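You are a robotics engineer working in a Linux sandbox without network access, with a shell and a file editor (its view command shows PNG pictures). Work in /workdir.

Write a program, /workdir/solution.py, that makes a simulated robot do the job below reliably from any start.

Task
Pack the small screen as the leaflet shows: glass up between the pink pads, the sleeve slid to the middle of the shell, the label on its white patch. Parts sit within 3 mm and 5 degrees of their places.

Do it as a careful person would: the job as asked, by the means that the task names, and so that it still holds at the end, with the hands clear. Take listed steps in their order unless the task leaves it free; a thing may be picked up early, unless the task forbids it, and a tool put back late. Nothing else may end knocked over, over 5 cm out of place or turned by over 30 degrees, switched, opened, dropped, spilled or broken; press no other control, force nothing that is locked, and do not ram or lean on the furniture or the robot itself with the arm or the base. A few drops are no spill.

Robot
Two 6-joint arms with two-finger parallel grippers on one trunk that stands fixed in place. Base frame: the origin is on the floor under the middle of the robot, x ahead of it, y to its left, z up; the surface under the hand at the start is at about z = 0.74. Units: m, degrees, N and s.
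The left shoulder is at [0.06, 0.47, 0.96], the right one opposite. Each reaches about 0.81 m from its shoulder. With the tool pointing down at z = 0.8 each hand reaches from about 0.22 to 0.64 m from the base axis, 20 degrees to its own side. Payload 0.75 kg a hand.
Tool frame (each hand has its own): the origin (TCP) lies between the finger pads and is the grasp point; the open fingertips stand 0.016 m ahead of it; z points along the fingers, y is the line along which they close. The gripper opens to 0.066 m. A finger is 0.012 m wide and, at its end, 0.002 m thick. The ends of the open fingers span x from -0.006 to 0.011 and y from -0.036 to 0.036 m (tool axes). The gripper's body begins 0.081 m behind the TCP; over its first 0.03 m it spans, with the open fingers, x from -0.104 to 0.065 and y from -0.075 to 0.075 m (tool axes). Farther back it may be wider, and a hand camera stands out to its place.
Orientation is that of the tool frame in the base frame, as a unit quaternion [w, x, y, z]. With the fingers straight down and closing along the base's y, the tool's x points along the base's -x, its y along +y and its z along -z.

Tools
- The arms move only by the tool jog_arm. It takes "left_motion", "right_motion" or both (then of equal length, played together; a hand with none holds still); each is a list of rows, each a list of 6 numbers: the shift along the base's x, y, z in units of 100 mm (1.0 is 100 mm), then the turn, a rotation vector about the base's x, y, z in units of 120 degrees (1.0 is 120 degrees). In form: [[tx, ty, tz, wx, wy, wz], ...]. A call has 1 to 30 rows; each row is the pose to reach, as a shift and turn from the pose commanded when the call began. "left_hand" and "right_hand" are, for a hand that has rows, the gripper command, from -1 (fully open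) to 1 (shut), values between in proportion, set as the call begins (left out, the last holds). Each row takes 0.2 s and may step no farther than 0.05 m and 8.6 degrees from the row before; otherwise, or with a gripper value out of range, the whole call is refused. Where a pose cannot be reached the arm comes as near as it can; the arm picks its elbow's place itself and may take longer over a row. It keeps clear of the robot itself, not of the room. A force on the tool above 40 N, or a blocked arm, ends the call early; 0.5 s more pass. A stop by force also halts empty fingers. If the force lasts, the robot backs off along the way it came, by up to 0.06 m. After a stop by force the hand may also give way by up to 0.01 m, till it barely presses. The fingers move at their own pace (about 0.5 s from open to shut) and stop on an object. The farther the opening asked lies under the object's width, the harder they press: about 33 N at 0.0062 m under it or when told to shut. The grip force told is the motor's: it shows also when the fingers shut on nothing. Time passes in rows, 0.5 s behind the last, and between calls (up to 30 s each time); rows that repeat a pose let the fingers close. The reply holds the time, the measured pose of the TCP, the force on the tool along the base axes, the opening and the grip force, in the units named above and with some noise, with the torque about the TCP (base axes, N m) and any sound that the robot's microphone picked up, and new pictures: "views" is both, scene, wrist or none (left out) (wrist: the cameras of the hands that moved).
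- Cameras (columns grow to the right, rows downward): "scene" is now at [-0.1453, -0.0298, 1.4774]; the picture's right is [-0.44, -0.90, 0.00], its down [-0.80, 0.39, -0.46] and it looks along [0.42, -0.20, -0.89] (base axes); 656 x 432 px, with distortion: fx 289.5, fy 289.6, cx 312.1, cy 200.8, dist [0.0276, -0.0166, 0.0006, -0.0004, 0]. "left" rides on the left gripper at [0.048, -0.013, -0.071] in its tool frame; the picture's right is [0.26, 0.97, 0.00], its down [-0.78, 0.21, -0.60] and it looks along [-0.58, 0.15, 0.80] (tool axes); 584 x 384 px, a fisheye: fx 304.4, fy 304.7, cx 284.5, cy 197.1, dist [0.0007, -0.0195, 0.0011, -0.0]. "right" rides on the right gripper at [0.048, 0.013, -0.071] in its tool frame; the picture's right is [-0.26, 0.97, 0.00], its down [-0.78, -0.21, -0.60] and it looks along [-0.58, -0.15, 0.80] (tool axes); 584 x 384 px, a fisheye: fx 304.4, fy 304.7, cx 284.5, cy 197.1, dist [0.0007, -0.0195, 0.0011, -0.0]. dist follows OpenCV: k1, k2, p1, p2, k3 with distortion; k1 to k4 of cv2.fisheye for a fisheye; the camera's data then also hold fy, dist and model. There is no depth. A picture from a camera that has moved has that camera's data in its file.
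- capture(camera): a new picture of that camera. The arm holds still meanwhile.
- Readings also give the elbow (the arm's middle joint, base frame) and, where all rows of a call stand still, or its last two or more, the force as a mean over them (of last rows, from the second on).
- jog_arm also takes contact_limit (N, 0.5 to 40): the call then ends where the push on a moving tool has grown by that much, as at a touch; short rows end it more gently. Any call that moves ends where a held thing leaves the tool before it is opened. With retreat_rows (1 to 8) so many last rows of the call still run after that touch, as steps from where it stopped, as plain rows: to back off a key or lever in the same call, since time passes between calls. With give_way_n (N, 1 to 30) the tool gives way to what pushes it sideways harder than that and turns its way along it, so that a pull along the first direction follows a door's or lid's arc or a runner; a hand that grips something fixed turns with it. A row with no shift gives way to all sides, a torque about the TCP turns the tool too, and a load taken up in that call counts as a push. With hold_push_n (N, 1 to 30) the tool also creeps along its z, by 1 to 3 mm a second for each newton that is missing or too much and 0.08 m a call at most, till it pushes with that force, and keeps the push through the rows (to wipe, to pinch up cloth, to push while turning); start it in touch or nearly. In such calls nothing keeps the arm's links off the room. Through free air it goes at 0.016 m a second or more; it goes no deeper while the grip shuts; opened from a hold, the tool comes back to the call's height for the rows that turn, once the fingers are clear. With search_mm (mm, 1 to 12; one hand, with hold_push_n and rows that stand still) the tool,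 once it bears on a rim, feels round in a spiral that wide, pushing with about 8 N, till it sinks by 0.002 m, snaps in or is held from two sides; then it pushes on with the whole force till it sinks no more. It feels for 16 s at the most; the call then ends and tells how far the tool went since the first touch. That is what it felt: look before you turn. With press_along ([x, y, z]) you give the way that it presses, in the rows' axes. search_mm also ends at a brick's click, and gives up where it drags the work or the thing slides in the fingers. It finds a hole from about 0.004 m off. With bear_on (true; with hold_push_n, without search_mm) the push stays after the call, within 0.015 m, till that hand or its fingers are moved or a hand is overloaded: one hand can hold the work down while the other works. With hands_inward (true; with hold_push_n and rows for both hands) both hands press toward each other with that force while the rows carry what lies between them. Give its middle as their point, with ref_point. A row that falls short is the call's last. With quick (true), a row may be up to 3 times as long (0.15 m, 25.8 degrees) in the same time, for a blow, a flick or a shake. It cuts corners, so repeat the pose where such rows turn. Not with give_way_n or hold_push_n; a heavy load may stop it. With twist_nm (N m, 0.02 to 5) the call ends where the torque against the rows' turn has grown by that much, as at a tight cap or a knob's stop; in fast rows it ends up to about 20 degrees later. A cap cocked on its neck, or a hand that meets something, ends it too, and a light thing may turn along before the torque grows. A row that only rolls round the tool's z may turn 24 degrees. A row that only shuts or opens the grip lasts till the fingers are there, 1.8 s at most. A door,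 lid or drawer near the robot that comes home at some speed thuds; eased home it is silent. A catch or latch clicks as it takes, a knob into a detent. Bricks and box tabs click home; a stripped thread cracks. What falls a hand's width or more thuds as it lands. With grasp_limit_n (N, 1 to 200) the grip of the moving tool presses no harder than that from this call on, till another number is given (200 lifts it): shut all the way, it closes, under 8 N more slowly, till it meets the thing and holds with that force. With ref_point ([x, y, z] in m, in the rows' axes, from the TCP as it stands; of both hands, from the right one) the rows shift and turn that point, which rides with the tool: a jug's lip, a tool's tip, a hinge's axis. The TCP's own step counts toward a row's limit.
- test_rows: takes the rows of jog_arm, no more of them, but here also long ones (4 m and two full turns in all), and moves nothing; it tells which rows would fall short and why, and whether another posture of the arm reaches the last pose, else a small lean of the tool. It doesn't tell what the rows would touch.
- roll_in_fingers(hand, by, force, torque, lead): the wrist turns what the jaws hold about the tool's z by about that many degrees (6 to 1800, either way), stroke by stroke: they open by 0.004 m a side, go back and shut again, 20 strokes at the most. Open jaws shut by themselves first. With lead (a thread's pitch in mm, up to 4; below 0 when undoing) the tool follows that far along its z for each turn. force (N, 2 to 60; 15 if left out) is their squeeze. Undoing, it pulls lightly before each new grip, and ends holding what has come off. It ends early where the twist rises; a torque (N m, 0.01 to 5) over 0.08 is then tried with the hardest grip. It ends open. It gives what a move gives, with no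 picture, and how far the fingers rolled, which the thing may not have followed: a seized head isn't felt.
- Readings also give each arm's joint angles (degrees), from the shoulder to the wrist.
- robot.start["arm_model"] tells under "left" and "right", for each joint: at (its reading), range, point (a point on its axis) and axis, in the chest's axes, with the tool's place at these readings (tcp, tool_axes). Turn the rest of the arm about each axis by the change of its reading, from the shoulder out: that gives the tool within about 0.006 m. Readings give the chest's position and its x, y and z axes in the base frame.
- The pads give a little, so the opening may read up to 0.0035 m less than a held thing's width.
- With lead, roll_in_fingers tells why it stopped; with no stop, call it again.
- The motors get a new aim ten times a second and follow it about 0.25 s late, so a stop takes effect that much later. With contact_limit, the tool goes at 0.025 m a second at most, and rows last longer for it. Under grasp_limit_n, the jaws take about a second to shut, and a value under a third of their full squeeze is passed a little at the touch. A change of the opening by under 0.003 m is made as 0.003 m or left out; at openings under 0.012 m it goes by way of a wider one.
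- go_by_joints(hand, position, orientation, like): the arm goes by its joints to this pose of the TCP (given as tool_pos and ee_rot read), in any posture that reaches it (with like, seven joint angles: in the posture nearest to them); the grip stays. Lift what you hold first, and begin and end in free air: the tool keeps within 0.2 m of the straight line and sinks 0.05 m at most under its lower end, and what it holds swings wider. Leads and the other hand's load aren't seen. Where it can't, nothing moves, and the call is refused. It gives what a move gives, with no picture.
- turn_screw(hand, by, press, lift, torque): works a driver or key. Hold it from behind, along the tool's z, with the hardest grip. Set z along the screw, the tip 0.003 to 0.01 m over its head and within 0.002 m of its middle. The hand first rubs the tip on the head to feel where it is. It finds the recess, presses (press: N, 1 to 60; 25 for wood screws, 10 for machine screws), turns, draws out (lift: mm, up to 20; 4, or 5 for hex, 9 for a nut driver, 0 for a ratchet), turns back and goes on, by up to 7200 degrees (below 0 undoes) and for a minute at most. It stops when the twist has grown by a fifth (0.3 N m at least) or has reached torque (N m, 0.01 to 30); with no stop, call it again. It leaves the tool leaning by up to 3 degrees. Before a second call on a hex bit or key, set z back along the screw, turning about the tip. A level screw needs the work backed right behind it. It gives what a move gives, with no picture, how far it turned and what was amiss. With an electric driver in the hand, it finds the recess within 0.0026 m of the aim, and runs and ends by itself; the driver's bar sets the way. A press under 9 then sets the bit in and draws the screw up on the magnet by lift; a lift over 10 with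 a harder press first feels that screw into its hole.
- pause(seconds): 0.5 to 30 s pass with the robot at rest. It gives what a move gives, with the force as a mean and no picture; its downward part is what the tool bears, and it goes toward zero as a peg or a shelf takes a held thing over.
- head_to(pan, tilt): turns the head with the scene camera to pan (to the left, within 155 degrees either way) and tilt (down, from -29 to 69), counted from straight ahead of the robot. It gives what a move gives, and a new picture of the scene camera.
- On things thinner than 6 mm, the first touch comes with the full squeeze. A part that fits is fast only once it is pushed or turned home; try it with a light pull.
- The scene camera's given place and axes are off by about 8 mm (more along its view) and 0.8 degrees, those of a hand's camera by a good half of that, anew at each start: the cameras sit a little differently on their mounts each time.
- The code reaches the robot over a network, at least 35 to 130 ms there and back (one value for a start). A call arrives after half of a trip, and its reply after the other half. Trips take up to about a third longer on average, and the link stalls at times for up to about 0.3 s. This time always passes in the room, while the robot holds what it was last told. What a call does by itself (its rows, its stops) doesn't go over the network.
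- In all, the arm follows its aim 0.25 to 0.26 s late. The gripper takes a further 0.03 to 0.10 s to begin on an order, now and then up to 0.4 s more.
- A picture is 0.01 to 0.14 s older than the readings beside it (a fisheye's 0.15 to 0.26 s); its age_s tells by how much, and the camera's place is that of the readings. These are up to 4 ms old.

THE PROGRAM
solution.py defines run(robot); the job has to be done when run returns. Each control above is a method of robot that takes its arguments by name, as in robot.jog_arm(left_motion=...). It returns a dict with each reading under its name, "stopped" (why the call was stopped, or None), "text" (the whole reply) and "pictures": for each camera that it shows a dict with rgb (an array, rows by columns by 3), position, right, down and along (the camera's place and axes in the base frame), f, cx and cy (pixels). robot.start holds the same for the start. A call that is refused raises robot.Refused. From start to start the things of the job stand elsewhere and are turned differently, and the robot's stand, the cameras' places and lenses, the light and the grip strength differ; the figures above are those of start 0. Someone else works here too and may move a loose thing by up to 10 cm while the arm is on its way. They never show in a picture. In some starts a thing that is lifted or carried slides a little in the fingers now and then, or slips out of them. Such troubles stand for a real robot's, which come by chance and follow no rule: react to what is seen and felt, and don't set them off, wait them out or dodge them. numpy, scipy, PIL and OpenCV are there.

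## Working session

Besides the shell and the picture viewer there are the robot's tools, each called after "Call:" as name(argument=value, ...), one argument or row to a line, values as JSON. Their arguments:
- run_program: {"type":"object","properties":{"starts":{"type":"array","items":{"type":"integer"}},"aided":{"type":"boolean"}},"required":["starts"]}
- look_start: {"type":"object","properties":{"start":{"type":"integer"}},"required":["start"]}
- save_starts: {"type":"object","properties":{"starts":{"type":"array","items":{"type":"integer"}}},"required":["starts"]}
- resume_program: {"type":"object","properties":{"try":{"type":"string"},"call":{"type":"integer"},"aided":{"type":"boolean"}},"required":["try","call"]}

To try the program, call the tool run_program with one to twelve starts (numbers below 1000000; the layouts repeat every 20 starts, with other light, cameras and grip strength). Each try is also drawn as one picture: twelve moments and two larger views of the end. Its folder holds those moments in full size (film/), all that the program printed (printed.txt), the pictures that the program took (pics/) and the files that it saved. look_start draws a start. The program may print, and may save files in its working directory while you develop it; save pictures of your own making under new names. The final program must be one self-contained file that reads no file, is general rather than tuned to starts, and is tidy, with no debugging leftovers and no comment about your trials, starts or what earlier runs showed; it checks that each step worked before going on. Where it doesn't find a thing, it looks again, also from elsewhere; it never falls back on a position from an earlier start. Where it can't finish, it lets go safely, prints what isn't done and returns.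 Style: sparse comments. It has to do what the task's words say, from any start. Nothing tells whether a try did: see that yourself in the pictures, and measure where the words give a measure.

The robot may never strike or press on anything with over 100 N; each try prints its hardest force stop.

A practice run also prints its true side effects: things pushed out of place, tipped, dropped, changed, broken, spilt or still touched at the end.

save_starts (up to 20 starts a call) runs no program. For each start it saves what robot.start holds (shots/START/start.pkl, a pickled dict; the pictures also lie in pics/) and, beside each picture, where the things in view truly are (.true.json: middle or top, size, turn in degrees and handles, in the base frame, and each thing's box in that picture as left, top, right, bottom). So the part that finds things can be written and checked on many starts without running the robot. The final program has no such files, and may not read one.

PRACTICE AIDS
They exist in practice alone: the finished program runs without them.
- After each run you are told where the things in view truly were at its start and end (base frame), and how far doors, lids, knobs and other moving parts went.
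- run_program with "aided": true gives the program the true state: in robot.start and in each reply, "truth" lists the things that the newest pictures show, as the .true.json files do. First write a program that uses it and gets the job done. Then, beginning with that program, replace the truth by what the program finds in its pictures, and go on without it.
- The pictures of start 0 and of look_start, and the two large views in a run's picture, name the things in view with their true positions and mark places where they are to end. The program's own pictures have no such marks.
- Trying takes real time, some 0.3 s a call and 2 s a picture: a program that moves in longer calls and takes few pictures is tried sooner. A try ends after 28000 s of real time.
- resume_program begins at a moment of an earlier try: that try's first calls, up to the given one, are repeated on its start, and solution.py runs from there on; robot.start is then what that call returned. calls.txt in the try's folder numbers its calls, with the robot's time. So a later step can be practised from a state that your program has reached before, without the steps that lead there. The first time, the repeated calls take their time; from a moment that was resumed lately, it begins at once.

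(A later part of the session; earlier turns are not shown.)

```bash
cd /workdir; cat src/p6_job.py
```

```text
# ---------------------------------------------------------------- the job

POCKET_HALF, DIP = 49.8 * MM, 5
LANE = SHELL_HALF + SLEEVE_HALF + 0.012
PUSH_WIDTH, PINCH_WIDTH, DAB_WIDTH = 0.026, 0.044, 0.013
LEANS = ((20, 0), (20, 180), (30, 180), (10, 0), (30, 0), (10, 180), (0, 0), (40, 0), (40, 180))
TAB, PEELED, LAID = shift(-38 * MM, 0, BLOCK_H + 0.6 * MM), shift(0.025, 0, 0.05), 11
RIM = ([np.linspace((x, -20, 14), (x, 20, 14), 12) * MM for x in (-51, 51)]
       + [np.linspace((20 * end, y, 14), (48 * end, y, 14), 12) * MM for end in (-1, 1) for y in (-26.2, 26.2)])


def leaning_back(behind, height, lean, flip):
    """The fingertips so many mm behind a thing's middle, the hand leaning away from it."""
    return side_grasp(-behind, height, -lean, 180) if flip else side_grasp(behind, height, lean)


def pinch(swing, flip):
    """The fingertips on the label's tab. They come at it from aside by swing."""
    aside = np.sin(swing * DEG)
    return shift(-5.5 * MM * abs(aside), -4 * MM * aside) @ turn("y", 90) @ turn("x", swing) @ turn("z", flip)


def scoop(slope, bend, width=PINCH_WIDTH, below=0.0):
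    """The open fingers at the block, the lower one under the end of the tab, which is bent up so many degrees."""
    depth = min(13 * MM, (PINCH_WIDTH * np.cos(slope * DEG) - 2.5 * MM) / np.sin(slope * DEG))
    end = TAB @ shift(2 * MM) @ turn("y", bend) @ shift(-16 * MM)
    return end @ turn("y", slope - bend) @ shift(depth, 0, width / 2 - below)


def laying(slope, rise):
    """The label's pinched end over the patch, when the free end is in place and the label rises from there."""
    chord = LABEL_FREE * (1 - ((slope - rise) * DEG) ** 2 / 8)
    return shift(LABEL_HALF) @ turn("y", rise) @ shift(-chord) @ turn("y", slope - rise)


def dab(along, lean, flip):
    """The fingertips' lower corners on the patch, so many mm toward the label's free end."""
    return HALF_TURN @ leaning_back(along - 5 * (lean > 0), 0, lean, flip)


class Job(Handler):
    def __init__(self, robot):
        super().__init__(robot)
        self.rest, self.block, first, second, screen, self.shell, self.sleeve, self.label = self.things.values()
        self.parts, self.level = [first, screen, second], FLOOR
        self.spot = self.lettering = self.bed = None

    def get_ready(self):
        for arm in self.arms:
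            self.calibrate(arm)
        self.survey(self.rest, self.block, *self.parts, self.shell, self.sleeve)
        for arm in self.arms:
            self.find(self.shell, arm)
        for thing in (self.sleeve, self.block, self.rest):
            self.find(thing)
        first, _, second = self.parts
        if first.pose is not None and second.pose is not None and first.pose[1, 3] > second.pose[1, 3]:
            first.name, second.name = second.name, first.name
            self.parts.reverse()

    # ------------------------------------------------------------ where to work

    def is_free(self, T, half, *but):
        """Whether a strip of table as wide as the open fingers is free."""
        points = carry(T, np.mgrid[-half:half:9j, -0.04:0.04:5j, 0.003:0.003:1j].reshape(3, -1).T)
        return points[:, 0].min() > TABLE_AREA[0] and all(body.distance(there, points).min() > 0.012
                                                          for body, there in self.scenery(*but))

    @staticmethod
    def facing(T, way=(0.3, -1, 0)):
        """The pose, or its half turn, that points that way: from the left arm toward the right, unless told."""
        return T if T[:3, 0] @ way > 0 else T @ HALF_TURN

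    def bearing(self, x, y):
        return np.arctan2(y - self.left.base[1, 3], x - self.left.base[0, 3]) / DEG

    def can_load_at(self, spot, lean):
        return (abs(yaw_of(spot) - self.bearing(*spot[:2, 3])) < 25
                and self.suits(self.left, spot @ side_grasp(3, FLOOR + 2 * MM, lean), OPEN, (self.shell,), 5))

    def can_finish_at(self, spot, pinches, margin=5, side=1):
        """Whether the sleeve can be slid on and labelled. It lies to the shell's right for side 1, to its left for -1."""
        pusher, lane = (self.left, spot @ shift(LANE)) if side > 0 else (self.right, spot @ HALF_TURN @ shift(LANE))
        return (self.is_free(lane, SHELL_HALF, self.shell, self.sleeve) and self.plan_slide(lane, pusher, LANE, margin)
                and self.plan_move(self.sleeve, lane, (self.shell,), margin=margin - 2)
                and self.plan_peeling(self.patch(lane), pinches, margin))

    def bring_shell(self, suitable):
        """Leaves the shell where it is or moves it to the handiest suitable spot. Tells whether there is one."""
        shell, here = self.shell, self.facing(self.shell.pose)
        if self.is_free(here, SHELL_HALF + 0.01, shell) and suitable(here):
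            self.spot = here
            return True
        spots = itertools.product(np.arange(0.24, 0.47, 0.02), np.arange(-0.27, 0.16, 0.02), range(-30, 41, 10))
        for x, y, swing in sorted(spots, key=lambda s: np.hypot(s[0] - 0.28, s[1] - 0.01) + 0.004 * abs(s[2])):
            spot = flat(x, y, self.bearing(x, y) + swing)
            if self.is_free(spot, SHELL_HALF + 0.01, shell) and suitable(spot) and self.plan_move(shell, spot):
                self.spot = spot
                self.move(shell, spot)
                return True
        return False

    def arrange_for_loading(self):
        """The shell has to be in line with the left arm, at best where the rest of the job can be done, too."""
        if self.spot is not None and is_near(self.spot, self.facing(self.shell.pose), 0.012, 6):
            return
        pinches = self.pinches(4)
        for finish, lean in itertools.product((True, False), (DIP, DIP + 10, DIP + 20)):
            if self.bring_shell(lambda T: self.can_load_at(T, lean) and (not finish or self.can_finish_at(T, pinches))):
                return
        raise Trouble("there is no room to load the shell")

    def arrange_for_finishing(self):
        """Tells on which side of the shell the sleeve is to lie."""
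        pinches = self.pinches(3) or self.pinches(0)
        for side in (1, -1):
            if self.can_finish_at(self.facing(self.shell.pose), pinches, 2, side):
                return side
        for margin, side in itertools.product((5, 2), (1, -1)):
            if self.bring_shell(lambda T: self.can_finish_at(T, pinches, margin, side)):
                return side
        raise Trouble("there is no room to slide the sleeve and label it")

    # ------------------------------------------------------------ pads and screen

    def is_seated(self, arm, part):
        """Whether the pocket shows the part's colour, and the whole rim lies bare around it."""
        shell, unseen = self.shell, list(RIM)
        for height, swing in ((0.05, 0), (0.07, 60), (0.07, -60), (0.1, 0)):
            yaw = yaw_of(arm.pose @ DOWN)
            if not self.view_from(arm, shell.pose[:3, 3], height, yaw + swing, shell):
                continue
            view, T = self.last_view, self.expect(arm, shell)[0]
            self.aim(view, arm, shell, part)
            inside = carry(T, np.mgrid[-44:45:4, -20:21:4, 4:5].reshape(3, -1).T * MM + [0, 0, self.level])
            share = sum(view.share(colour, inside)[0] for colour in (("pink",) if part.kind is PAD else ("dark",)))
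            rims = [view.share("grey", carry(T, strip)) for strip in unseen]
            note('seat', part.name, 'share %.2f' % share, ' '.join('%.2f/%d' % r for r in rims))
            if share < 0.5 or any(count > 5 and bare < 0.3 for bare, count in rims):
                return False
            unseen = [strip for strip, (bare, count) in zip(unseen, rims) if count <= 5 or bare < 0.75]
            if not unseen:
                return True
        return False

    def dipped(self, arm):
        """The pocket's frame, tilted to bring down the end that is nearer to an arm."""
        return self.facing(self.shell.pose, (self.shell.pose - arm.base)[:3, 3]) @ shift(z=self.level) @ turn("y", -DIP)

    def insert(self, arm, part, there):
        """The end that leads on the shoulder's arc goes in first and draws the shell into line."""
        shell, outward = self.shell, self.dipped(arm)[:3, 0]
        facing = inv(shell.pose) @ self.facing(shell.pose, outward)
        end = inv(there) @ self.facing(there, outward) @ shift(-49 * MM)

        def over(height, inside):
            low_end = shell.pose @ facing @ shift(inside - POCKET_HALF, 0, SHELL_H + height)
            return low_end @ turn("y", -DIP) @ inv(end) @ inv(arm.grip)

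        self.travel(arm, over(0.01, 0) @ shift(y=0.032 * np.sign(arm.mount[1, 3])), 0.025)
        self.confirm(arm, shell, part)
        arm.go(over(0.007, 0), 0.008)
        for attempt in range(3):
            self.refine(arm, shell)
            point = (arm.grip @ end)[:3, 3]
            way = arm.levers(point)[:, 1]
            gate = shift(*way * 2 * MM / way[2]) @ over(0, 1.8 * MM)
            if attempt == 0:
                arm.go(gate, 0.005)
            note('gate', sv(inv(shell.pose @ facing) @ arm.pose @ arm.grip @ end))
            arm.settle(gate, (0.8, 0.25, 1) if attempt else (2, 1, 1.5), point, np.c_[shell.pose[:3, :2], unit(way)])
        note('gate', sv(inv(shell.pose @ facing) @ arm.pose @ arm.grip @ end))
        arm.sink_to(TABLE_Z + self.level + max(MM, arm.pose[2, 3] - carry(arm.pose, point)[2] - 0.5 * MM))
        note('down', sv(inv(shell.pose @ facing) @ arm.pose @ arm.grip))
        self.loosen(shell, 3)
        shell.look = "loaded"
        self.release(arm, 0.06)
        arm.open_to(OPEN)

    def load(self, part):
        """Lays a pad or the screen into the shell."""
        shell = self.shell
        near = part.pose is not None and norm((part.pose - shell.pose)[:2, 3]) < 0.08
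        self.find(shell, self.left if self.spot is not None else None)
        if not (near and self.is_seated(self.left, part)):
            if not near:
                self.arrange_for_loading()
            self.find(part)
            plans = (self.plan_move(part, self.dipped(arm), (shell,), [arm]) for arm in self.arms)
            plan = next(filter(None, plans), None)
            if plan is None:
                raise Trouble(f"no hand can bring the {part.name} to the shell")
            arm, grasp, there = plan
            self.take(arm, part, grasp)
            self.insert(arm, part, there)
            if not self.is_seated(arm, part):
                raise Trouble(f"the {part.name} does not lie in the shell")
        self.level += SCREEN_H if part.kind is SCREEN else PAD_H
        part.pose, shell.body = None, shell_body(self.level)

    # ------------------------------------------------------------ sleeve

    def plan_slide(self, lane, pusher, distance, margin=0):
        """How one hand holds the sleeve down while the other pushes the shell along the lane's x into it."""
        holder, both = self.other(pusher), (self.shell, self.sleeve)
        holds = [HALF_TURN @ leaning_back(34, SLEEVE_H, *lean) for lean in LEANS]
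        holds = [hold for hold in holds if self.suits(holder, lane @ hold, PUSH_WIDTH, both, margin)]
        for push in (leaning_back(SHELL_HALF / MM + 6.4 - lean / 10, 3.5 * MM, lean, flip) for lean, flip in LEANS):
            if all(self.suits(pusher, lane @ shift(-d) @ push, PUSH_WIDTH, both, margin) for d in (0, distance + 0.01)):
                for hold in holds:
                    if self.room(pusher, lane @ push, PUSH_WIDTH, bodies=[(hand_body(26), lane @ hold)]) > 2 * MM:
                        return hold, push
        return None

    def hover(self, arm, thing, way, pose, width=PUSH_WIDTH):
        """Measures a thing that points a given way from above a pose on it; then the fingers close in."""
        arm.open_to(OPEN)
        self.travel(arm, shift(z=0.05) @ self.facing(thing.pose, way) @ pose)
        self.confirm(arm, thing)
        arm.open_to(width)
        return self.facing(thing.pose, way) @ pose

    def push_home(self, pusher, way, hold, push, lead):
        shell, sleeve, holder = self.shell, self.sleeve, self.other(pusher)
        lane = self.facing(sleeve.pose, way)
        note('lane', sv(inv(lane) @ self.facing(shell.pose, way)), sv(hold), sv(push))
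        self.park(pusher)
        goal = self.hover(holder, sleeve, way, hold)
        holder.go(shift(z=0.004) @ goal, 0.006)
        holder.press(goal[2, 3], 0.0035)
        note('press', sv(inv(goal) @ holder.pose), holder.reply[holder.side + '_ft_force'])
        self.loosen(sleeve, 1.5)
        T, entered = self.overlap()
        if entered:
            start = self.hover(pusher, sleeve, way, shift(-abs(T[0, 3]) - 0.006) @ push)
        else:
            start = self.hover(pusher, shell, way, shift(-0.006) @ push)
        self.descend(pusher, start, 1.5)
        holder.read(pusher.reply)
        lane, held_at = self.facing(sleeve.pose, way), holder.pose
        note('lane', sv(inv(lane) @ self.facing(shell.pose, way)))

        def home():
            holder.read(pusher.reply)
            return lane @ shift((holder.pose - held_at)[:3, 3] @ lane[:3, 0])

        def to_go():
            return -(inv(home()) @ pusher.pose @ inv(push))[0, 3]

        for d in (100, 85, 65, 45, 25, 12, 5):
            if to_go() > (d + 3) * MM:
                pusher.go(home() @ shift(-d * MM) @ push, 0.004)
                note('push', d, sv(inv(lane) @ pusher.pose @ inv(push)), 'holder', sv(inv(lane) @ home()), pusher.reply[pusher.side + '_ft_force'], pusher.reply[holder.side + '_ft_force'])
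        # Near the end, the pushing hand's own camera tells how far its fingers are from the sleeve.
        sleeve.pose, shell.pose = home() @ inv(lane) @ sleeve.pose, home() @ shift(-min(to_go(), abs(T[0, 3])), 0, 0.6 * MM)
        self.loosen(sleeve, 2)
        self.look(pusher, sleeve)
        lane, held_at = self.facing(sleeve.pose, way) @ shift(lead), holder.pose
        for _ in range(12):
            if to_go() > 0.5 * MM:
                pusher.shove(lane[:3, 0] * min(0.8 * to_go(), 3 * MM))
                note('shove', sv(inv(lane) @ pusher.pose @ inv(push)), 'holder', sv(inv(lane) @ home()))
        self.put(shell, self.facing(sleeve.pose) @ shift(z=0.6 * MM), shell.spread(2, 2))
        pusher.go(shift(*-0.012 * lane[:3, 0]) @ shift(z=0.002) @ pusher.pose, 0.005)
        self.loosen(sleeve, 2)
        for arm in (pusher, holder):
            arm.go(shift(z=0.03) @ arm.pose, 0.008)
            arm.open_to(OPEN)

    def overlap(self):
        """The shell's pose in the sleeve's frame, and whether it has entered."""
        lane = self.facing(self.sleeve.pose)
        T = inv(lane) @ self.facing(self.shell.pose, lane[:3, 0])
        return T, abs(T[0, 3]) < SHELL_HALF + SLEEVE_HALF - 3 * MM and abs(T[1, 3]) < 5 * MM

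    def gauge(self):
        """Measures sleeve and shell anew."""
        shell, sleeve, (before, entered) = self.shell, self.sleeve, self.overlap()
        self.find(sleeve)
        if not entered:
< truncated lines 283-297 >
... aside * 1000)
            if abs(aside) < 1.8 * MM and abs(yaw_of(T)) < 3 and 0 < gap < 0.02:
                return
            lead -= np.clip(0.7 * aside, -2 * MM, 2 * MM) * (attempt > 0)
            self.move(self.sleeve, self.facing(self.shell.pose) @ shift(side * LANE, lead))
            self.find(self.shell, self.left)
        raise Trouble("the sleeve does not come into line")

    def slide(self, limits=(1.5, 1.5, 2, 2.4)):
        """Pushes the shell into the sleeve until both ends stand out alike."""
        T, entered = self.gauge()
        if not entered:
            self.line_up(self.arrange_for_finishing())
        last, lead = None, 0
        for limit in limits:
            offset = self.overlap()[0][0, 3]
            note('offset', sv(self.overlap()[0]))
            pusher, way = self.left if offset < 0 else self.right, -np.sign(offset) * self.facing(self.sleeve.pose)[:3, 0]
            plan = self.plan_slide(self.facing(self.sleeve.pose, way), pusher, abs(offset))
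            if abs(offset) < (limit if plan else 2.7) * MM:
                return
            if plan is None:
                raise Trouble("the hands have no room to slide the sleeve")
            last, lead = pusher, (lead + MM) * (pusher is last)
            self.push_home(pusher, way, *plan, lead)
            if not self.gauge()[1]:
                break
        raise Trouble("the sleeve is not at the shell's middle")

    # ------------------------------------------------------------ label

    def patch(self, sleeve=None):
        """The patch's frame. Its x points to the left hand, as the label's free end will."""
        return self.facing(self.sleeve.pose if sleeve is None else sleeve) @ HALF_TURN @ shift(z=SLEEVE_H)

    def pinches(self, margin):
        """The slopes, swings and flips with which the right hand can peel the label, the gentlest first."""
        arm, block, others = self.right, self.block.pose, self.scenery(self.block, self.shell, self.sleeve)

        def works(slope, swing, flip):
            hold, under = pinch(swing, flip), block @ scoop(slope, 0, below=4 * MM)
            stages = [(under @ hold, PINCH_WIDTH), (under @ hold @ shift(z=-0.04), PINCH_WIDTH)]
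            stages += [(block @ TAB @ T @ turn("y", slope) @ hold, DAB_WIDTH) for T in (np.eye(4), PEELED)]
            return all(arm.ease(T) > margin and self.room(arm, T, width, bodies=others) > 0 for T, width in stages)

        ways = itertools.product(range(30, 76, 5), (0, 20, -20, 35, -35, 50, -50), (90, -90))
        return sorted((way for way in ways if works(*way)), key=lambda way: abs(way[0] - 37) + 0.5 * abs(way[1]))

    def plan_peeling(self, patch, pinches, margin):
        """The first of the pinches with which the label can also be laid."""
        can_lay = functools.lru_cache(None)(lambda *hold: self.plan_laying(patch, pinch(*hold), margin))
        return next((way for way in pinches if can_lay(*way[1:])), None)

    def plan_laying(self, patch, hold, margin=1):
        """The label's slope, and the lean of the left hand that holds it down."""
        but, pack = (self.shell, self.sleeve, self.label), [(SLEEVE, patch @ shift(z=-SLEEVE_H - 2 * MM))]
        for slope in range(40, 66, 5):
            touch, laid = (patch @ laying(slope, rise) @ hold for rise in (slope, LAID))
            if self.room(self.right, laid, DAB_WIDTH, but, pack) > 0 and all(
                    self.suits(self.right, T, DAB_WIDTH, but, margin) for T in (touch, laid, shift(*-0.03 * patch[:3, 0]) @ laid)):
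                for lean in LEANS:
                    T = patch @ dab(17, *lean)
                    if (self.suits(self.left, T, DAB_WIDTH, but, margin)
                            and self.room(self.left, T, DAB_WIDTH, bodies=[(hand_body(13), laid)]) > 4 * MM):
                        return slope, lean
        return None

    def peel(self):
        """The tab would jam on a steep closing finger, so the lower finger first lifts it."""
        arm, block = self.right, self.block
        self.find(block, arm)
        way = self.plan_peeling(self.patch(), self.pinches(3), 3) or self.plan_peeling(self.patch(), self.pinches(0), 0)
        if way is None:
            raise Trouble("the label is out of reach")
        slope, hold = way[0], pinch(*way[1:])
        under, on_tab = scoop(slope, 0, below=4 * MM) @ hold, turn("y", slope) @ hold
        note('pinch', way)
        arm.open_to(PINCH_WIDTH)
        self.travel(arm, block.pose @ under @ shift(z=-0.04))
        for back in (0.015, 0):
            self.confirm(arm, block)
            arm.go(block.pose @ under @ shift(z=-back), 0.006)
        arm.settle(block.pose @ under, (1.2, 1.2, 1.2), angles=(2, 2, 2)); arm.picture()
        arm.trace([block.pose @ scoop(slope, bend) @ hold for bend in np.linspace(-5, slope - 30, 7)])
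        for width, goal in ((0.028, scoop(slope, slope - 30, 0.028) @ hold), (0.014, TAB @ on_tab)):
            arm.open_to(width)
            arm.go(block.pose @ goal, 0.004)
        arm.settle(block.pose @ goal, (1.2, 1.2, 1.2), angles=(2, 2, 2)); arm.picture()
        arm.open_to(0, 20)
        arm.held, arm.grip = self.label, inv(hold)
        arm.go(block.pose @ TAB @ PEELED @ on_tab, 0.004); arm.picture()

    def see_label(self, slope):
        """Shows the label to the left camera, against the table, and measures how it stands in the fingers."""
        left, right, patch = self.left, self.right, self.patch()
        for x, y in ((0, 0.065), (0, -0.065), (0.12, 0), (0.06, 0.08), (0.06, -0.08)):
            there = patch @ shift(x, y, 0.012) @ laying(slope, slope)
            if right.ease(there @ inv(right.grip)) < 0 or self.room(right, there @ inv(right.grip), bodies=self.scenery()) < 5 * MM:
                continue
            self.park(left)
            self.travel(right, there @ inv(right.grip), 0.025)
            T = self.viewpoint(left, carry(there, [LABEL_FREE / 2, 0, 0]), 0.06, yaw_of(patch) + 180)
            if T is None:
                continue
            self.travel(left, T)
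            self.look(left)
            view = self.last_view
            self.aim(view, left, self.label)
            guess = slide_search(view, LABEL, inv(view.pose) @ right.pose @ right.grip, 8 * MM, 6)
            for loose in (1, 10):
                fit = Fit(view, LABEL, guess, spread_of(4, 4, 0.05 * loose, 0.3 * loose, 5), (9, 7, 5, 3, 2, 2))
                note('label q %.2f n %d' % (fit.quality, fit.count), sv(inv(right.grip) @ inv(right.pose) @ view.pose @ fit.T))
                if fit.good:
                    right.grip, self.lettering = inv(right.pose) @ view.pose @ fit.T, view.flatten(fit.T, (6, 35), (-12, 12))
                    return True
        return False

    def tab_shows(self):
        self.find(self.block, self.right)
        tab = np.mgrid[-12:-2:6j, -10:10:9j, 0:0:1j].reshape(3, -1).T * MM
        return self.last_view.share("bright", carry(self.expect(self.right, self.block)[0] @ TAB, tab))[0] > 0.4

    def laying_plan(self):
        plan = self.plan_laying(self.patch(), inv(self.right.grip), -2)
        if plan is None:
            raise Trouble("the label cannot be brought to its patch")
        return plan

    def sight(self, arm):
        """The patch in a hand's frame, from the hand's last picture alone."""
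        self.aim(self.last_view, arm, self.sleeve)
        guess = self.expect(arm, self.sleeve)[0]
        fit = Fit(self.last_view, self.sleeve.body, guess, spread_of(2, 2, 2, 0.3, 0.5))
        note('sight', arm.side, 'q %.2f n %d' % (fit.quality, fit.count), sv(inv(guess) @ fit.T))
        return inv(arm.pose) @ self.patch(arm.pose @ arm.camera @ (fit.T if fit.quality > 0.8 else guess))

    def read_label(self, arm, guess):
        """The label's pose in a hand's frame, by its lettering in the last picture and in the guess's plane."""
        if self.lettering is None:
            return None
        tries = [guess @ shift(0.02) @ turn("z", yaw) for yaw in range(-12, 13)]
        scores = np.array([cv2.matchTemplate(self.last_view.flatten(inv(arm.camera) @ T, (-24, 25), (-22, 22)),
                                             self.lettering, cv2.TM_CCOEFF_NORMED) for T in tries])
        best, x, y = np.unravel_index(scores.argmax(), scores.shape)
        note('read %.2f' % scores.max(), sv(inv(guess) @ tries[best] @ shift((x / 2 - 30) * MM, (y / 2 - 10) * MM)))
        return tries[best] @ shift((x / 2 - 30) * MM, (y / 2 - 10) * MM) if scores.max() > 0.55 else None

    def bring_label(self):
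        """Peels the label and measures it over its patch."""
        left, right, sleeve = self.left, self.right, self.sleeve
        self.find(sleeve, left)
        if not right.held:
            self.peel()
        slope, lean = self.laying_plan()
        note('lay', slope, lean)

        def over(patch, height):
            return shift(z=height * MM) @ patch @ laying(slope, slope) @ inv(right.grip)

        self.park(left)
        self.travel(right, over(self.patch(), 14), 0.025)
        self.look(right)
        if not self.see_label(slope) and self.tab_shows():
            right.held = None
            raise Trouble("the label is still on its block")
        self.travel(left, shift(z=0.045) @ self.patch() @ dab(40, *lean))
        self.travel(right, over(self.patch(), 10), 0.025)
        # The right camera sees the label edge on and the left one face on, each together with the patch.
        self.look(right)
        from_right = self.sight(right)
        self.confirm(left, sleeve)
        across = self.sight(left) @ inv(from_right)
        seen = self.read_label(left, across @ right.grip)
        if seen is None:
            raise Trouble("the label does not show over its patch")
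        right.grip, self.bed = inv(across) @ seen, right.pose @ from_right

    def lower_label(self):
        """Lowers the label about its free end, which sticks somewhere on the way. The wrist keeps still meanwhile."""
        right, slope = self.right, self.laying_plan()[0]
        global WORLD; WORLD = self
        arc = [self.bed @ laying(slope, rise) @ inv(right.grip) for rise in np.arange(slope, LAID - 3, -2.5)]
        path = [arc[0] + steps * (arc[0] - arc[1]) for steps in range(5, 0, -1)] + arc
        middle, sticking = carry(right.grip, [0.02, 0, 0]), arc[len(arc) // 2]
        if right.pose[2, 3] > arc[0][2, 3]:
            back = np.linalg.solve(right.levers(middle), (path[0] - sticking)[:3, 3])
            start = right.pose_at(right.angles_for(sticking) + np.r_[back, 0, 0, 0])
            right.go(start, 0.005)
            right.settle(start, (1.5, 1.5, 1.5), middle, angles=(1, 1, 1))
        right.glide([T for T in path if T[2, 3] < right.pose[2, 3] + 2 * MM], middle)
        note('laid', sv(inv(self.bed @ laying(slope, LAID)) @ right.pose @ right.grip))

    def press_label(self, arm, along, lean):
        goal = self.patch() @ dab(along, *lean)
        arm.go(shift(z=0.005) @ goal, 0.008)
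        arm.press(goal[2, 3], 0.003)
        note('dab', sv(inv(self.patch()) @ arm.pose @ inv(dab(0, *lean))), arm.reply[arm.side + '_ft_force'])

    def leave_label(self):
        """The left hand holds the label down while the right one comes unstuck."""
        left, right, bed, lean = self.left, self.right, self.bed, self.laying_plan()[1]
        left.open_to(DAB_WIDTH)
        self.press_label(left, 17, lean)
        right.open_to(DAB_WIDTH)
        right.go(shift(*-0.03 * bed[:3, 0]) @ shift(z=0.003) @ right.pose, 0.003)
        right.held = None
        self.loosen(self.sleeve, 2)

    def smooth(self):
        """Presses the label on, from its free end to its tab."""
        self.find(self.sleeve, self.left)
        stations, both = (21, 11, 1, -10, -21), (self.shell, self.sleeve)
        for arm, lean in itertools.product(self.arms, ((0, 0), (0, 180), *LEANS)):
            if all(self.suits(arm, self.patch() @ dab(x, *lean), DAB_WIDTH, both, 1) for x in stations):
                break
        else:
            raise Trouble("no hand can press the label on")
        self.park(self.other(arm))
        self.hover(arm, self.sleeve, self.patch()[:3, 0], shift(z=SLEEVE_H) @ dab(stations[0], *lean), DAB_WIDTH)
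        for along in stations:
            self.press_label(arm, along, lean)
            arm.go(shift(z=0.006) @ arm.pose, 0.008)
        self.loosen(self.sleeve, 3)

    def inspect(self):
        """Measures the label on its patch."""
        for arm, yaw in ((self.left, 180), (self.right, 0)):
            if self.view_from(arm, self.patch()[:3, 3], 0.04, yaw_of(self.patch()) + yaw, self.sleeve):
                patch, middle = self.sight(arm), shift(LABEL_FREE - LABEL_HALF)
                seen = self.read_label(arm, patch @ inv(middle))
                if seen is not None: print('label', sv(inv(patch) @ seen @ middle))
                if seen is not None and is_near(patch, seen @ middle, 3 * MM, 5):
                    return
        raise Trouble("the label does not lie on the middle of its patch")

    # ------------------------------------------------------------ from beginning to end

    def attempt(self, step, tries=10):
        """Does a step, and begins it anew when it goes wrong."""
        for tries_left in reversed(range(tries)):
            try:
                self.clear_hands()
                return step()
            except (Trouble, self.robot.Refused) as trouble:
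                note('TROUBLE', trouble); print('TROUBLE', trouble)
                if not tries_left:
                    raise

    def withdraw(self):
        """Lets go of everything and takes the hands out of the way."""
        with contextlib.suppress(Trouble, self.robot.Refused):
            self.clear_hands()
        for arm in self.arms:
            with contextlib.suppress(Trouble, self.robot.Refused):
                arm.open_to(OPEN)
                arm.held = None
                arm.go(shift(z=0.02) @ arm.pose, 0.008)
                self.park(arm)


def run(robot):
    job = Job(robot)
    steps = {"finding the things": job.get_ready,
             "laying the first pad in": lambda: job.load(job.parts[0]),
             "laying the screen in": lambda: job.load(job.parts[1]),
             "laying the second pad in": lambda: job.load(job.parts[2]),
             "sliding the sleeve on": job.slide,
             "bringing the label to its patch": job.bring_label,
             "laying the label down": job.lower_label,
             "letting go of the label": job.leave_label,
             "pressing the label on": job.smooth,
             "checking the sleeve": lambda: job.slide((2.2, 2.2, 2.5)),
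             "checking the label": job.inspect}
    for name, step in list(steps.items()):
        try:
            job.attempt(step, 2 if step == job.inspect else 10)
        except Exception as trouble:
            note(traceback.format_exc())
            print(f"Stopped: {trouble}. Not done: {', '.join(steps)}.")
            break
        del steps[name]
    job.withdraw()
```

```bash
cd /workdir; sed -n 280,300p src/p6_job.py; cat src/p5_task.py; cat dev/hook.py
```

```text
        shell, sleeve, (before, entered) = self.shell, self.sleeve, self.overlap()
        self.find(sleeve)
        if not entered:
            self.find(shell, self.left)
            return self.overlap()
        self.put(shell, self.facing(sleeve.pose) @ shift(before[0, 3], 0, 0.6 * MM), spread_of(4, 1, 0.5, 0.1, 1))
        for yaw, arm in itertools.product((0, 60, -60), (self.right, self.left)):
            if self.view_from(arm, sleeve.pose[:3, 3], 0.09, yaw, sleeve, shell):
                return self.overlap()
        raise Trouble("the shell does not show in the sleeve")

    def line_up(self, side):
        """Sets the sleeve down with its mouth before the shell's end."""
        lead = 0
        for attempt in range(4):
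            T = self.overlap()[0]
            gap, aside = carry(inv(T), [-side * SLEEVE_HALF, 0, 0])[:2] * (side, 1) - (SHELL_HALF, 0)
            note('line', sv(T), gap * 1000, aside * 1000)
            if abs(aside) < 1.8 * MM and abs(yaw_of(T)) < 3 and 0 < gap < 0.02:
                return
            lead -= np.clip(0.7 * aside, -2 * MM, 2 * MM) * (attempt > 0)


# ---------------------------------------------------------------- handling

# For gripping a thing by its long sides: its width in the grip, the opening to ask for, the most force,
# the fingertips' heights and their places along it (mm).
Grip = collections.namedtuple("Grip", "width opening force heights places")
GRIPS = {PAD: Grip(0.046, 0.046, 5, (-2.5, -1, 0.4, 1.8), (3, 20, -14)),
         SCREEN: Grip(0.049, 0, 10, (-2.5, -1, 0.4, 1.8), (3, 20, -14)),
         SHELL: Grip(0.056, 0, 10, (4,), (26, -26)), SLEEVE: Grip(0.059, 0, 6, (4,), (10, -20))}


def side_grasp(along, height, lean, flip=0):
    """A pose of the fingertips on a thing; along counts toward the camera, as does a positive lean."""
    return turn("z", flip) @ shift(-along * MM, 0, height + 4 * MM * abs(np.sin(lean * DEG))) @ turn("y", -lean) @ DOWN


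def side_grasps(thing):
    grip = GRIPS[thing.kind]
    return [side_grasp(along, height * MM, lean, flip) for along in grip.places
            for lean in (0, 10, -10, 20, -20, 30, -30) for height in grip.heights for flip in (0, 180)]


def holds(arm, thing):
    return arm.width > GRIPS[thing.kind].width - 5 * MM and arm.squeeze > 0.4


class Handler(World):
    """Picking things up and setting them down."""

    def suits(self, arm, T, width, but, margin):
        """Whether a hand has reach and room at a pose, and reach above it."""
        return (min(arm.ease(T), arm.ease(shift(z=0.03) @ T)) > margin
                and self.room(arm, T, width, but, self.scenery(*but)) > 0)

    def plan_move(self, thing, goal, but=(), arms=None, margin=1):
        """An arm, a grasp and a goal (the one given or its half turn) that suit both ends of a move."""
        for arm, grasp in itertools.product(arms or sorted(self.arms, key=lambda a: a is not self.nearest_arm(thing.pose)),
                                            side_grasps(thing)):
            if self.suits(arm, thing.pose @ grasp, OPEN, (thing,), margin):
                for there in (goal, goal @ HALF_TURN):
                    if self.suits(arm, there @ grasp, OPEN, (thing, *but), margin):
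                        return arm, grasp, there
        return None

    def confirm(self, arm, thing, *also):
        """Measures a thing again, which has to be about where it was."""
        before = thing.pose
        if not self.look(arm, thing, *also) or not is_near(before, thing.pose, 0.015, 12):
            raise Trouble(f"the {thing.name} is not where it was")

    @staticmethod
    def descend(arm, goal, within, last=3 * MM):
        """Comes down to a pose, the last of the way on the shoulder's arc."""
        way = arm.levers()[:, 1]
        above = shift(*way * last / way[2]) @ goal
        arm.go(above, 0.006)
        arm.settle(above, (within, within, 2), axes=np.c_[np.eye(3)[:, :2], unit(way)])
        arm.sink_to(goal[2, 3])

    def clasp(self, arm, thing, grasp):
        arm.open_to(OPEN)
        for height in (0.05, 0.025):
            self.travel(arm, shift(z=height) @ thing.pose @ grasp)
            self.confirm(arm, thing)
        self.descend(arm, thing.pose @ grasp, 1.5)
        grip = GRIPS[thing.kind]
        arm.open_to(grip.opening, grip.force)
        if abs(arm.width - grip.width) > 5 * MM:
            raise Trouble(f"the {thing.name} is not between the fingers")

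    def take(self, arm, thing, grasp):
        self.park(self.other(arm))
        self.clasp(arm, thing, grasp)
        seat = inv(thing.pose) @ arm.pose
        seat[1, 3] = 0
        arm.held, arm.grip, thing.home = thing, inv(seat), thing.pose
        if thing.kind in SQUEEZED:
            thing.body = SQUEEZED[thing.kind](arm.width)
        arm.go(shift(z=0.012) @ arm.pose, 0.008)
        self.check_load(arm)

    def check_load(self, arm):
        """Measures the load, and gives it up if it is no longer between the fingers."""
        thing, before = arm.held, arm.grip
        seen = self.track_load(self.picture(arm), arm)
        if not (gap_between(before, arm.grip)[0] < 6 * MM and (seen or holds(arm, thing))):
            raise Trouble(f"the {thing.name} has slipped")

    def release(self, arm, width):
        self.let_go(arm)
        arm.open_to(width)
        arm.go(shift(z=0.03) @ arm.pose, 0.008)

    def set_down(self, arm, goal):
        thing = arm.held
        self.travel(arm, shift(z=0.012) @ goal @ inv(arm.grip), 0.025)
        self.look(arm, thing)
        self.descend(arm, shift(z=0.3 * MM) @ goal @ inv(arm.grip), 1, 5 * MM)
        self.release(arm, OPEN)

    def move(self, thing, goal):
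        """Carries a thing to a place on the table."""
        plan = self.plan_move(thing, goal)
        if plan is None:
            raise Trouble(f"no hand can move the {thing.name}")
        arm, grasp, goal = plan
        self.take(arm, thing, grasp)
        self.set_down(arm, goal)
        self.confirm(arm, thing)

    def clear_hands(self):
        """Puts back what the hands still hold, and lifts them clear."""
        for arm in self.arms:
            if arm.held and arm.held.kind in GRIPS and holds(arm, arm.held):
                self.set_down(arm, arm.held.home)
            elif arm.held and arm.held.kind in GRIPS:
                self.let_go(arm, 50)
            if not arm.held and arm.width > 0.04:
                arm.open_to(OPEN)
            if not arm.held and arm.pose[2, 3] < TABLE_Z + 0.03:
                arm.go(shift(z=0.03) @ arm.pose, 0.008)
        for arm in self.arms:
            if not arm.held:
                arm.open_to(OPEN)


import pickle, time, traceback, os
LOG = []; FITS = []; REPLAY = globals().get('REPLAY')
class Rec:
    def __init__(s, r):
        s.r = r; s.start = r.start; s.Refused = r.Refused; s.n = globals().get("CALL0", 0); LOG.append(('start', {}, r.start))
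    def __getattr__(s, n):
        def f(**k):
            o = getattr(s.r, n)(**k); s.n += 1; LOG.append((n, k, o)); return o
        return f
def note(*a):
    with open('notes.txt', 'a') as f: print('[%d]' % REC.n, *a, file=f)
def sv(T): return '(%.1f %.1f %.1f | %.1f %.1f %.1f)' % (*T[:3, 3] * 1000, *Rotation.from_matrix(T[:3, :3]).as_euler('xyz', degrees=True))
_fit = Fit.__init__
def _fit2(s, view, body, guess, *a, **k):
    _fit(s, view, body, guess, *a, **k)
    if hasattr(s, 'pixels'): FITS.append((REC.n, s.pixels, s.hits, s.good))
    World.lastfit = s
Fit.__init__ = _fit2
_absorb = World.absorb
def _absorb2(s, arm, thing, fit, *a, **k):
    before = thing.pose; cam = arm.pose @ arm.camera; m = cam @ fit.T @ from_twist(fit.rest)
    ok = _absorb(s, arm, thing, fit, *a, **k)
    LOG.append(('fit', dict(side=arm.side, name=thing.name, T=fit.T, n=REC.n, ok=ok, q=arm.q, cam=arm.camera, width=arm.width, pose=thing.pose), None))
    note('   ', arm.side[0], thing.name.ljust(10), 'q %.2f n %3d d %3.0f chi %5.1f' % (fit.quality, fit.count, norm(fit.T[:3, 3]) * 1000, s.surprise), 'inn', sv(inv(before) @ m), sv(thing.pose) if ok else 'REJECTED')
    return ok
World.absorb = _absorb2
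_tl = World.track_load
def _tl2(s, view, holder):
    g = holder.grip; ok = _tl(s, view, holder); f = World.lastfit
    note('    load', holder.held.name, 'q %.2f n %d' % (f.quality, f.count), 'inn', sv(inv(g) @ holder.grip), 'grip', sv(inv(holder.grip)) if ok else 'FAILED')
    return ok
World.track_load = _tl2
_settle = Arm.settle
def _settle2(s, goal, *a, **k):
    n = REC.n; ok = _settle(s, goal, *a, **k)
    note('    settle', s.side[0], REC.n - n, 'off', sv(inv(goal) @ s.pose))
    return ok
Arm.settle = _settle2
_sink = Arm.sink_to
def _sink2(s, h):
    n = REC.n; p = s.pose; _sink(s, h)
    note('    sink', s.side[0], REC.n - n, 'off %.1f' % ((s.pose[2, 3] - h) * 1000), 'moved', sv(inv(p) @ s.pose))
Arm.sink_to = _sink2
_open = Arm.open_to
def _open2(s, width, *a, **k):
    p = s.pose; _open(s, width, *a, **k)
    note('    open', s.side[0], '%.1f -> %.1f f %.1f' % (width * 1000, s.width * 1000, s.squeeze), 'moved', (s.pose - p)[:3, 3] * 1000)
Arm.open_to = _open2
_look = World.look
def _look2(s, arm, *wanted):
    ok = _look(s, arm, *wanted)
    cam = arm.pose @ arm.camera
    LOG.append(('dev', dict(kind='look', n=REC.n, side=arm.side, width=arm.width, cam=cam, tip=arm.pose, wanted=[t.name for t in wanted], poses={t.name: t.pose for t in s.lying()}), None))
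    note('look', arm.side, [t.name for t in wanted], 'ok' if ok else 'MISSING q %.2f n %d' % (World.lastfit.quality, World.lastfit.count), sv(arm.pose), 'dq', arm.errors[:6], 'z %.1f' % (arm.errors[6] * 1000))
    return ok
World.look = _look2
_run = run
def run(robot):
    global REC
    np.set_printoptions(precision=2, suppress=True, linewidth=170)
    REC = Rec(robot)
    try: _run(REC)
    except Exception: note(traceback.format_exc()); print(traceback.format_exc()[-700:])
    finally: pickle.dump(LOG, open('log.pkl', 'wb')); pickle.dump(FITS, open('fits.pkl', 'wb'))
_refine = World.refine
def _refine2(s, arm, thing):
    ok = _refine(s, arm, thing)
    if not ok: note('    refine failed q %.2f n %d' % (World.lastfit.quality, World.lastfit.count))
    return ok
World.refine = _refine2
def snapshot(w):
    arms={a.side:{k:(v.name if k=='held' and v else v) for k,v in vars(a).items() if k not in('robot','reply')} for a in w.arms}
    things=[{k:v for k,v in vars(t).items() if k not in('kind','body')} for t in w.things.values()]
    rest={k:v for k,v in vars(w).items() if isinstance(v,(np.ndarray,float,int,bool,np.floating)) or v is None}
    return pickle.dumps(dict(arms=arms,things=things,rest=rest,fixed=[T for b,T in w.fixed],parts=[list(w.things.values()).index(p) for p in w.parts]))
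SNAPS={}
_look3=World.look
def _look4(s,arm,*wanted):
    ok=_look3(s,arm,*wanted); SNAPS[REC.n]=snapshot(s); return ok
World.look=_look4
_run3=run
def run(robot):
    try: _run3(robot)
    finally: pickle.dump(SNAPS,open('snaps.pkl','wb'))
```

```bash
cd /workdir; cat src/p4_world.py
```

```text
# ---------------------------------------------------------------- what is known of the room

TABLE_AREA = (0.17, 0.72, -0.62, 0.6)
VIEWS = ((0.11, 0), (0.18, 50), (0.18, -50))
KINDS = {"rest": REST, "pad": PAD, "screen": SCREEN, "shell": SHELL, "sleeve": SLEEVE, "block": BLOCK, "label": LABEL}


class Thing:
    def __init__(self, name, kind, slot):
        self.name, self.look, self.slot = name, kind, slot
        self.kind = self.body = KINDS[kind]
        self.thin = kind in ("pad", "screen")
        self.pose = self.home = None

    def spread(self, place, yaw):
        return spread_of(place, place, *((8, 6) if self.thin else (0.1, 0.05)), yaw)


class World:
    """A Kalman filter over both arms' errors and the things' poses, and moves that keep clear of them."""

    def __init__(self, robot):
        self.robot = robot
        self.left, self.right = self.arms = [Arm(robot, side) for side in ("left", "right")]
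        size = len(ERRORS)
        for i, arm in enumerate(self.arms):
            arm.slot = np.arange(size) + i * size
        names = ("rest", "block", "first pad", "second pad", "screen", "shell", "sleeve", "label")
        self.things = {name: Thing(name, name.split()[-1], np.arange(6) + 2 * size + 6 * i)
                       for i, name in enumerate(names)}
        self.cov = np.diag(np.r_[ERRORS, ERRORS, np.ones(6 * len(names))] ** 2)
        self.fixed, self.last_view = [(TRUNK, np.eye(4))], None

    def put(self, thing, pose, spread):
        thing.pose = pose
        self.cov[thing.slot] = self.cov[:, thing.slot] = 0
        self.cov[np.ix_(thing.slot, thing.slot)] = spread

    def let_go(self, arm, by=2):
        """What a hand held stays where the hand believed it to be."""
        thing, arm.held = arm.held, None
        pose = arm.pose @ arm.grip
        _, H = slopes(lambda x: to_twist(inv(pose) @ arm.pose_at(arm.q, arm.errors + x) @ arm.grip), len(ERRORS))
        if not thing.thin:
            pose, H[2:5] = flat(*pose[:2, 3], yaw_of(pose)), 0
        cross = H @ self.cov[arm.slot]
        self.cov[thing.slot], self.cov[:, thing.slot] = cross, cross.T
        self.cov[np.ix_(thing.slot, thing.slot)] = cross[:, arm.slot] @ H.T + thing.spread(by, by)
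        thing.pose, thing.body = pose, thing.kind if thing.kind in SQUEEZED else thing.body

    def loosen(self, thing, by):
        """Allows for a thing having slid by so many millimetres and degrees."""
        self.cov[np.ix_(thing.slot, thing.slot)] += spread_of(by, by, 0, 0, by)

    def lying(self, *but):
        return [t for t in self.things.values()
                if t.pose is not None and t not in but and all(t is not arm.held for arm in self.arms)]

    def other(self, arm):
        return self.left if arm is self.right else self.right

    def scenery(self, *but):
        return self.fixed + [(t.body, t.pose) for t in self.lying(*but)]

    def bodies(self, arm, *but):
        """Everything with a known shape, apart from an arm and what it holds."""
        found = self.scenery(*but)
        for other in self.arms:
            if other is not arm:
                found.append((hand_body(round(other.width / MM)), other.pose))
                if other.held and other.held not in but:
                    found.append((other.held.body, other.pose @ other.grip))
        return found

    # ------------------------------------------------------------ seeing

    def picture(self, arm):
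        distance, angle = gap_between(arm.last_look, arm.pose)
        kept, slot = np.exp(-distance / 0.15 - angle / 60), arm.slot[POSTURAL]
        arm.errors[POSTURAL] *= kept
        self.cov[slot] *= kept
        self.cov[:, slot] *= kept
        self.cov[slot, slot] += (1 - kept ** 2) * ERRORS[POSTURAL] ** 2
        arm.last_look = arm.pose
        self.last_view = arm.picture()
        self.other(arm).read(arm.reply)
        return self.last_view

    def aim(self, view, arm, thing, *but):
        """Prepares a view for looking at one thing: its camera's pose and what stands in the way."""
        view.pose = arm.pose @ arm.camera
        bodies = self.bodies(arm, thing, *but) + [(finger_shade(round(arm.width / MM)), arm.pose @ inv(TIP))]
        if arm.held and arm.held is not thing:
            bodies.append((arm.held.body, arm.pose @ arm.grip))
        view.blockers = [(body, inv(view.pose) @ T) for body, T in bodies]

    def relative(self, arm, thing, x):
        camera = arm.pose_at(arm.q, arm.errors + x[:-6]) @ arm.camera
        return inv(camera) @ thing.pose @ from_twist(x[-6:])

    def expect(self, arm, thing):
        """A thing's pose in the camera, and how uncertain that is."""
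        slots = np.r_[arm.slot, thing.slot]
        guess = self.relative(arm, thing, np.zeros(len(slots)))
        _, H = slopes(lambda x: to_twist(inv(guess) @ self.relative(arm, thing, x)), len(slots))
        return guess, H @ self.cov[np.ix_(slots, slots)] @ H.T

    def absorb(self, arm, thing, fit, limit=np.inf):
        """Takes a fit into the filter, unless it disagrees with it beyond the limit."""
        slots, measured = np.r_[arm.slot, thing.slot], fit.T @ from_twist(fit.rest)
        ray = inv(measured)[:3, 3]
        noise = 4 * inv(fit.information + inv(spread_of(300, 300, 300, 100, 100))) + spread_of(0.1, 0.1, 0.1, 0.15, 0.1)
        noise[:3, :3] += 0.003 ** 2 * np.outer(ray, ray)
        x = np.zeros(len(self.cov))
        for _ in range(3):
            miss, H = slopes(lambda d: to_twist(inv(measured) @ self.relative(arm, thing, x[slots] + d)), len(slots))
            S = H @ self.cov[np.ix_(slots, slots)] @ H.T + noise
            gain, news = self.cov[:, slots] @ H.T @ inv(S), H @ x[slots] - miss
            x = gain @ news
        self.surprise = news @ inv(S) @ news
        if self.surprise > limit:
            return False
        self.cov -= gain @ S @ gain.T
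        self.cov = (self.cov + self.cov.T) / 2
        for each in self.arms:
            each.errors = each.errors + x[each.slot]
        for each in self.things.values():
            if each.pose is not None:
                each.pose = each.pose @ from_twist(x[each.slot])
        return True

    def track(self, view, arm, thing, wanted):
        """Measures a thing where it is expected."""
        guess, spread = self.expect(arm, thing)
        if np.sqrt(spread[0, 0] + spread[1, 1]) > 10 * MM:
            return False
        spread = 4 * spread + spread_of(1, 1, 0.5, 0.5, 1)
        if spread[0, 0] + spread[1, 1] > (3 * MM) ** 2:
            guess = slide_search(view, thing.body, guess, 10 * MM, 6)
        fit = Fit(view, thing.body, guess, spread)
        return fit.good and (wanted or fit.quality > 0.85 and fit.count > 30) and self.absorb(arm, thing, fit, 40)

    def track_load(self, view, arm):
        """Measures how a thing sits between the fingers, where it may have slid and swung."""
        self.aim(view, arm, arm.held)
        body, guess = arm.held.body, inv(view.pose) @ arm.pose @ arm.grip
        spread = np.diag(np.r_[np.array([3, 0.6, 3]) * MM, np.array([1, 4, 1]) * DEG] ** 2)
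        if not arm.held.thin:
            spread = spread_of(1.5, 0.6, 0.3, 0.4, 1)
        fits = []
        for drop, swing in itertools.product((0, 4), (0, 8, -8, 16, -16)) if arm.held.thin else [(0, 0)]:
            start = guess @ shift(z=-drop * MM) @ turn("y", swing)
            fits.append(Fit(view, body, slide_search(view, body, start, 10 * MM, 0) if swing else start, spread,
                            (12, 8, 5, 3, 2, 2)))
            if fits[-1].good and fits[-1].quality > 0.92:
                break
        fit = max(fits, key=lambda f: f.good * f.quality)
        if fit.good:
            arm.grip = inv(arm.pose) @ view.pose @ fit.T
        return fit.good

    def places(self, view, thing, area, least):
        """Where in an area the picture looks like the thing, and no twin of it is known to be."""
        yaws = range(-90, 91, 6) if thing.look == "block" else range(0, 180, 6)
        twins = [t.pose[:2, 3] for t in self.lying(thing) if t.look == thing.look]
        return [flat(x, y, yaw, TABLE_Z + thing.thin * 0.01)
                for score, x, y, yaw in candidates(view, thing.look, area, 3, yaws)
                if score > least and all(norm(twin - (x, y)) > 0.045 for twin in twins)]

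    def search(self, view, arm, thing):
        """Looks for a thing anywhere in the picture."""
        x, y = carry(view.pose, [0, 0, 0.15])[:2]
        for pose in self.places(view, thing, (x - 0.22, x + 0.22, y - 0.22, y + 0.22), 0.45):
            if thing.pose is not None and thing.look != "block" and pose[:2, 0] @ thing.pose[:2, 0] < 0:
                pose = pose @ HALF_TURN
            guess = slide_search(view, thing.body, inv(view.pose) @ pose, 10 * MM, 6)
            fit = Fit(view, thing.body, guess, spread_of(8, 8, 8, 5, 6), (9, 7, 5, 3, 2, 2))
            if fit.good and fit.count > 30:
                if thing.pose is not None and self.absorb(arm, thing, fit, 25):
                    return True
                self.put(thing, pose, thing.spread(50, 20))
                return self.absorb(arm, thing, fit)
        return False

    def look(self, arm, *wanted):
        """Takes a picture and measures what it shows. Tells whether the wanted things were among it."""
        view, missing = self.picture(arm), []
        if arm.held in wanted and not self.track_load(view, arm):
            missing.append(arm.held)
        for thing in self.lying(*wanted) + [t for t in wanted if t is not arm.held]:
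            self.aim(view, arm, thing)
            if thing.pose is not None:
                middle = carry(inv(view.pose), thing.pose[:3, 3])
                near = norm(middle) < 0.3 and view.within(view.pixels(middle), -60)
                if (near or thing in wanted) and self.track(view, arm, thing, thing in wanted):
                    continue
            if thing in wanted and not self.search(view, arm, thing):
                missing.append(thing)
        return not missing

    def refine(self, arm, thing):
        """Measures a hand's load against the little that shows of a thing under it."""
        view = self.picture(arm)
        self.track_load(view, arm)
        self.aim(view, arm, thing)
        guess, spread = self.expect(arm, thing)
        fit = Fit(view, thing.body, guess, 4 * spread + spread_of(1, 1, 0.3, 0.2, 0.3), (5, 3, 2, 2))
        return fit.quality > 0.7 and self.absorb(arm, thing, fit, 25)

    def calibrate(self, arm):
        """Finds the camera's seat from the fingers in its pictures."""
        for yaw in (0, 40, -40):
            arm.go(self.parking(arm) @ turn("z", yaw), 0.04)
            shots = []
            for width in (0.045, 0.02, OPEN):
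                arm.open_to(width)
                shots.insert(0, (arm.picture(), arm.width))
            mount, quality = fit_mount(shots, arm.given_mount)
            if quality > 0.7:
                arm.mount = mount
                return
        raise Trouble(f"the {arm.side} camera does not show its fingers")

    # ------------------------------------------------------------ moving

    @staticmethod
    def parking(arm):
        return shift(0.27, 0, 0.01) @ arm.base @ DOWN

    def room(self, arm, T, width=None, but=(), bodies=None):
        """The clearance that a hand, with its load, has to spare at a pose."""
        hand = hand_body(round((arm.width if width is None else width) / MM))
        local = np.vstack([hand.points, hand.corners])
        need = np.minimum(0.1 * norm(local * [1, 0, 1], axis=1) - 0.5 * MM, 0.01)
        if arm.held and arm.held not in but:
            load = carry(arm.grip, arm.held.body.points[::3])
            local, need = np.vstack([local, load]), np.r_[need, np.full(len(load), 4 * MM)]
        points = carry(T, local)
        spare = min((points[:, 2] - TABLE_Z - need).min() + 1.5 * MM, 0.66 - np.abs(points[:, 1]).max())
        for body, there in self.bodies(arm, *but) if bodies is None else bodies:
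            if body.distance(there, T[:3, 3]) < 0.28:
                spare = min(spare, (body.distance(there, points) - need).min(),
                            hand.distance(T, carry(there, body.corners)).min())
        # The robot keeps clear of its trunk by its own reckoning.
        q = arm.angles_for(T)
        reckoned = T if q is None else chain(arm.base, q)[-1] @ TIP
        return min(spare, TRUNK.distance(inv(reckoned), local).min() - arm.trunk_gap)

    def travel(self, arm, goal, pace=0.04):
        """Goes up as far as needed, across, and down."""
        start = arm.pose
        for height in TABLE_Z + np.array([0.0, 0.02, 0.032, 0.05, 0.075, 0.11, 0.16, 0.22]):
            ends = [shift(z=max(height - T[2, 3], 0)) @ T for T in (start, goal)]
            path = arm.line(*ends, 0.025)
            if path and all(self.room(arm, T) > 3 * MM and arm.ease(T) > -4 for T in [ends[0], *map(arm.pose_at, path)]):
                for T in ends + [goal]:
                    if not is_near(arm.pose, T, 3 * MM, 0.75):
                        arm.go(T, pace)
                return
        raise Trouble(f"the {arm.side} arm has no free way")

    def park(self, arm):
        self.travel(arm, self.parking(arm))

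    def viewpoint(self, arm, point, height, yaw):
        """A pose in reach, near the given yaw, from which a point is seen between the fingers."""
        outward = np.arctan2(*(point - arm.base[:3, 3])[1::-1]) / DEG
        for lean, swing in itertools.product((0, 15, 30, 45), (0, 30, -30, 60, -60, 90, -90)):
            T = (shift(*point) @ turn("z", outward) @ turn("y", -lean) @ turn("z", yaw + swing - outward)
                 @ shift(-0.35 * height, 0, height) @ DOWN)
            if arm.ease(T) > 4 and self.room(arm, T) > 0.015:
                return T
        return None

    def view_from(self, arm, point, height, yaw, *wanted):
        self.park(self.other(arm))
        T = self.viewpoint(arm, point, height, yaw)
        if T is None:
            return False
        self.travel(arm, T)
        return self.look(arm, *wanted)

    def nearest_arm(self, T):
        return min(self.arms, key=lambda arm: norm((T - arm.base)[:2, 3]))

    def survey(self, *wanted):
        """Rough places of things, from the head's camera."""
        for arm in self.arms:
            if not arm.held:
                self.park(arm)
        view = View(self.robot.head_to(pan=0, tilt=52)["pictures"]["scene"])
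        view.blockers = [(body, inv(view.pose) @ T) for body, T in self.bodies(None, *self.things.values())]
        if len(self.fixed) == 1:
            score, x, y, yaw = candidates(view, "leaflet", (0.4, 0.76, -0.4, 0.4), 1, range(-72, 73, 4), 5 * MM)[0]
            if score > 0.6:
                self.fixed.append((LEAFLET, flat(x, y, yaw)))
                view.blockers.append((LEAFLET, inv(view.pose) @ flat(x, y, yaw)))
        for thing in wanted:
            thing.pose = None
        for thing in wanted:
            for pose in self.places(view, thing, TABLE_AREA, 0.64)[:1]:
                self.put(thing, pose, thing.spread(20, 6))

    def find(self, thing, by=None):
        """Measures a thing from above: where it was, around there, then wherever it may be."""
        for attempt in range(2):
            if thing.pose is not None:
                nearest, point = self.nearest_arm(thing.pose), thing.pose[:3, 3].copy()
                for arm, (height, yaw) in itertools.product(dict.fromkeys((by or nearest, nearest)), VIEWS):
                    if self.view_from(arm, point, height, yaw, thing):
                        return
            self.survey(thing)
        for x, y in itertools.product((0.26, 0.45), np.arange(-0.5, 0.55, 0.2)):
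            if self.view_from(self.nearest_arm(shift(x, y)), np.array([x, y, TABLE_Z]), 0.2, 0, thing):
                return
        raise Trouble(f"the {thing.name} is nowhere to be seen")
```

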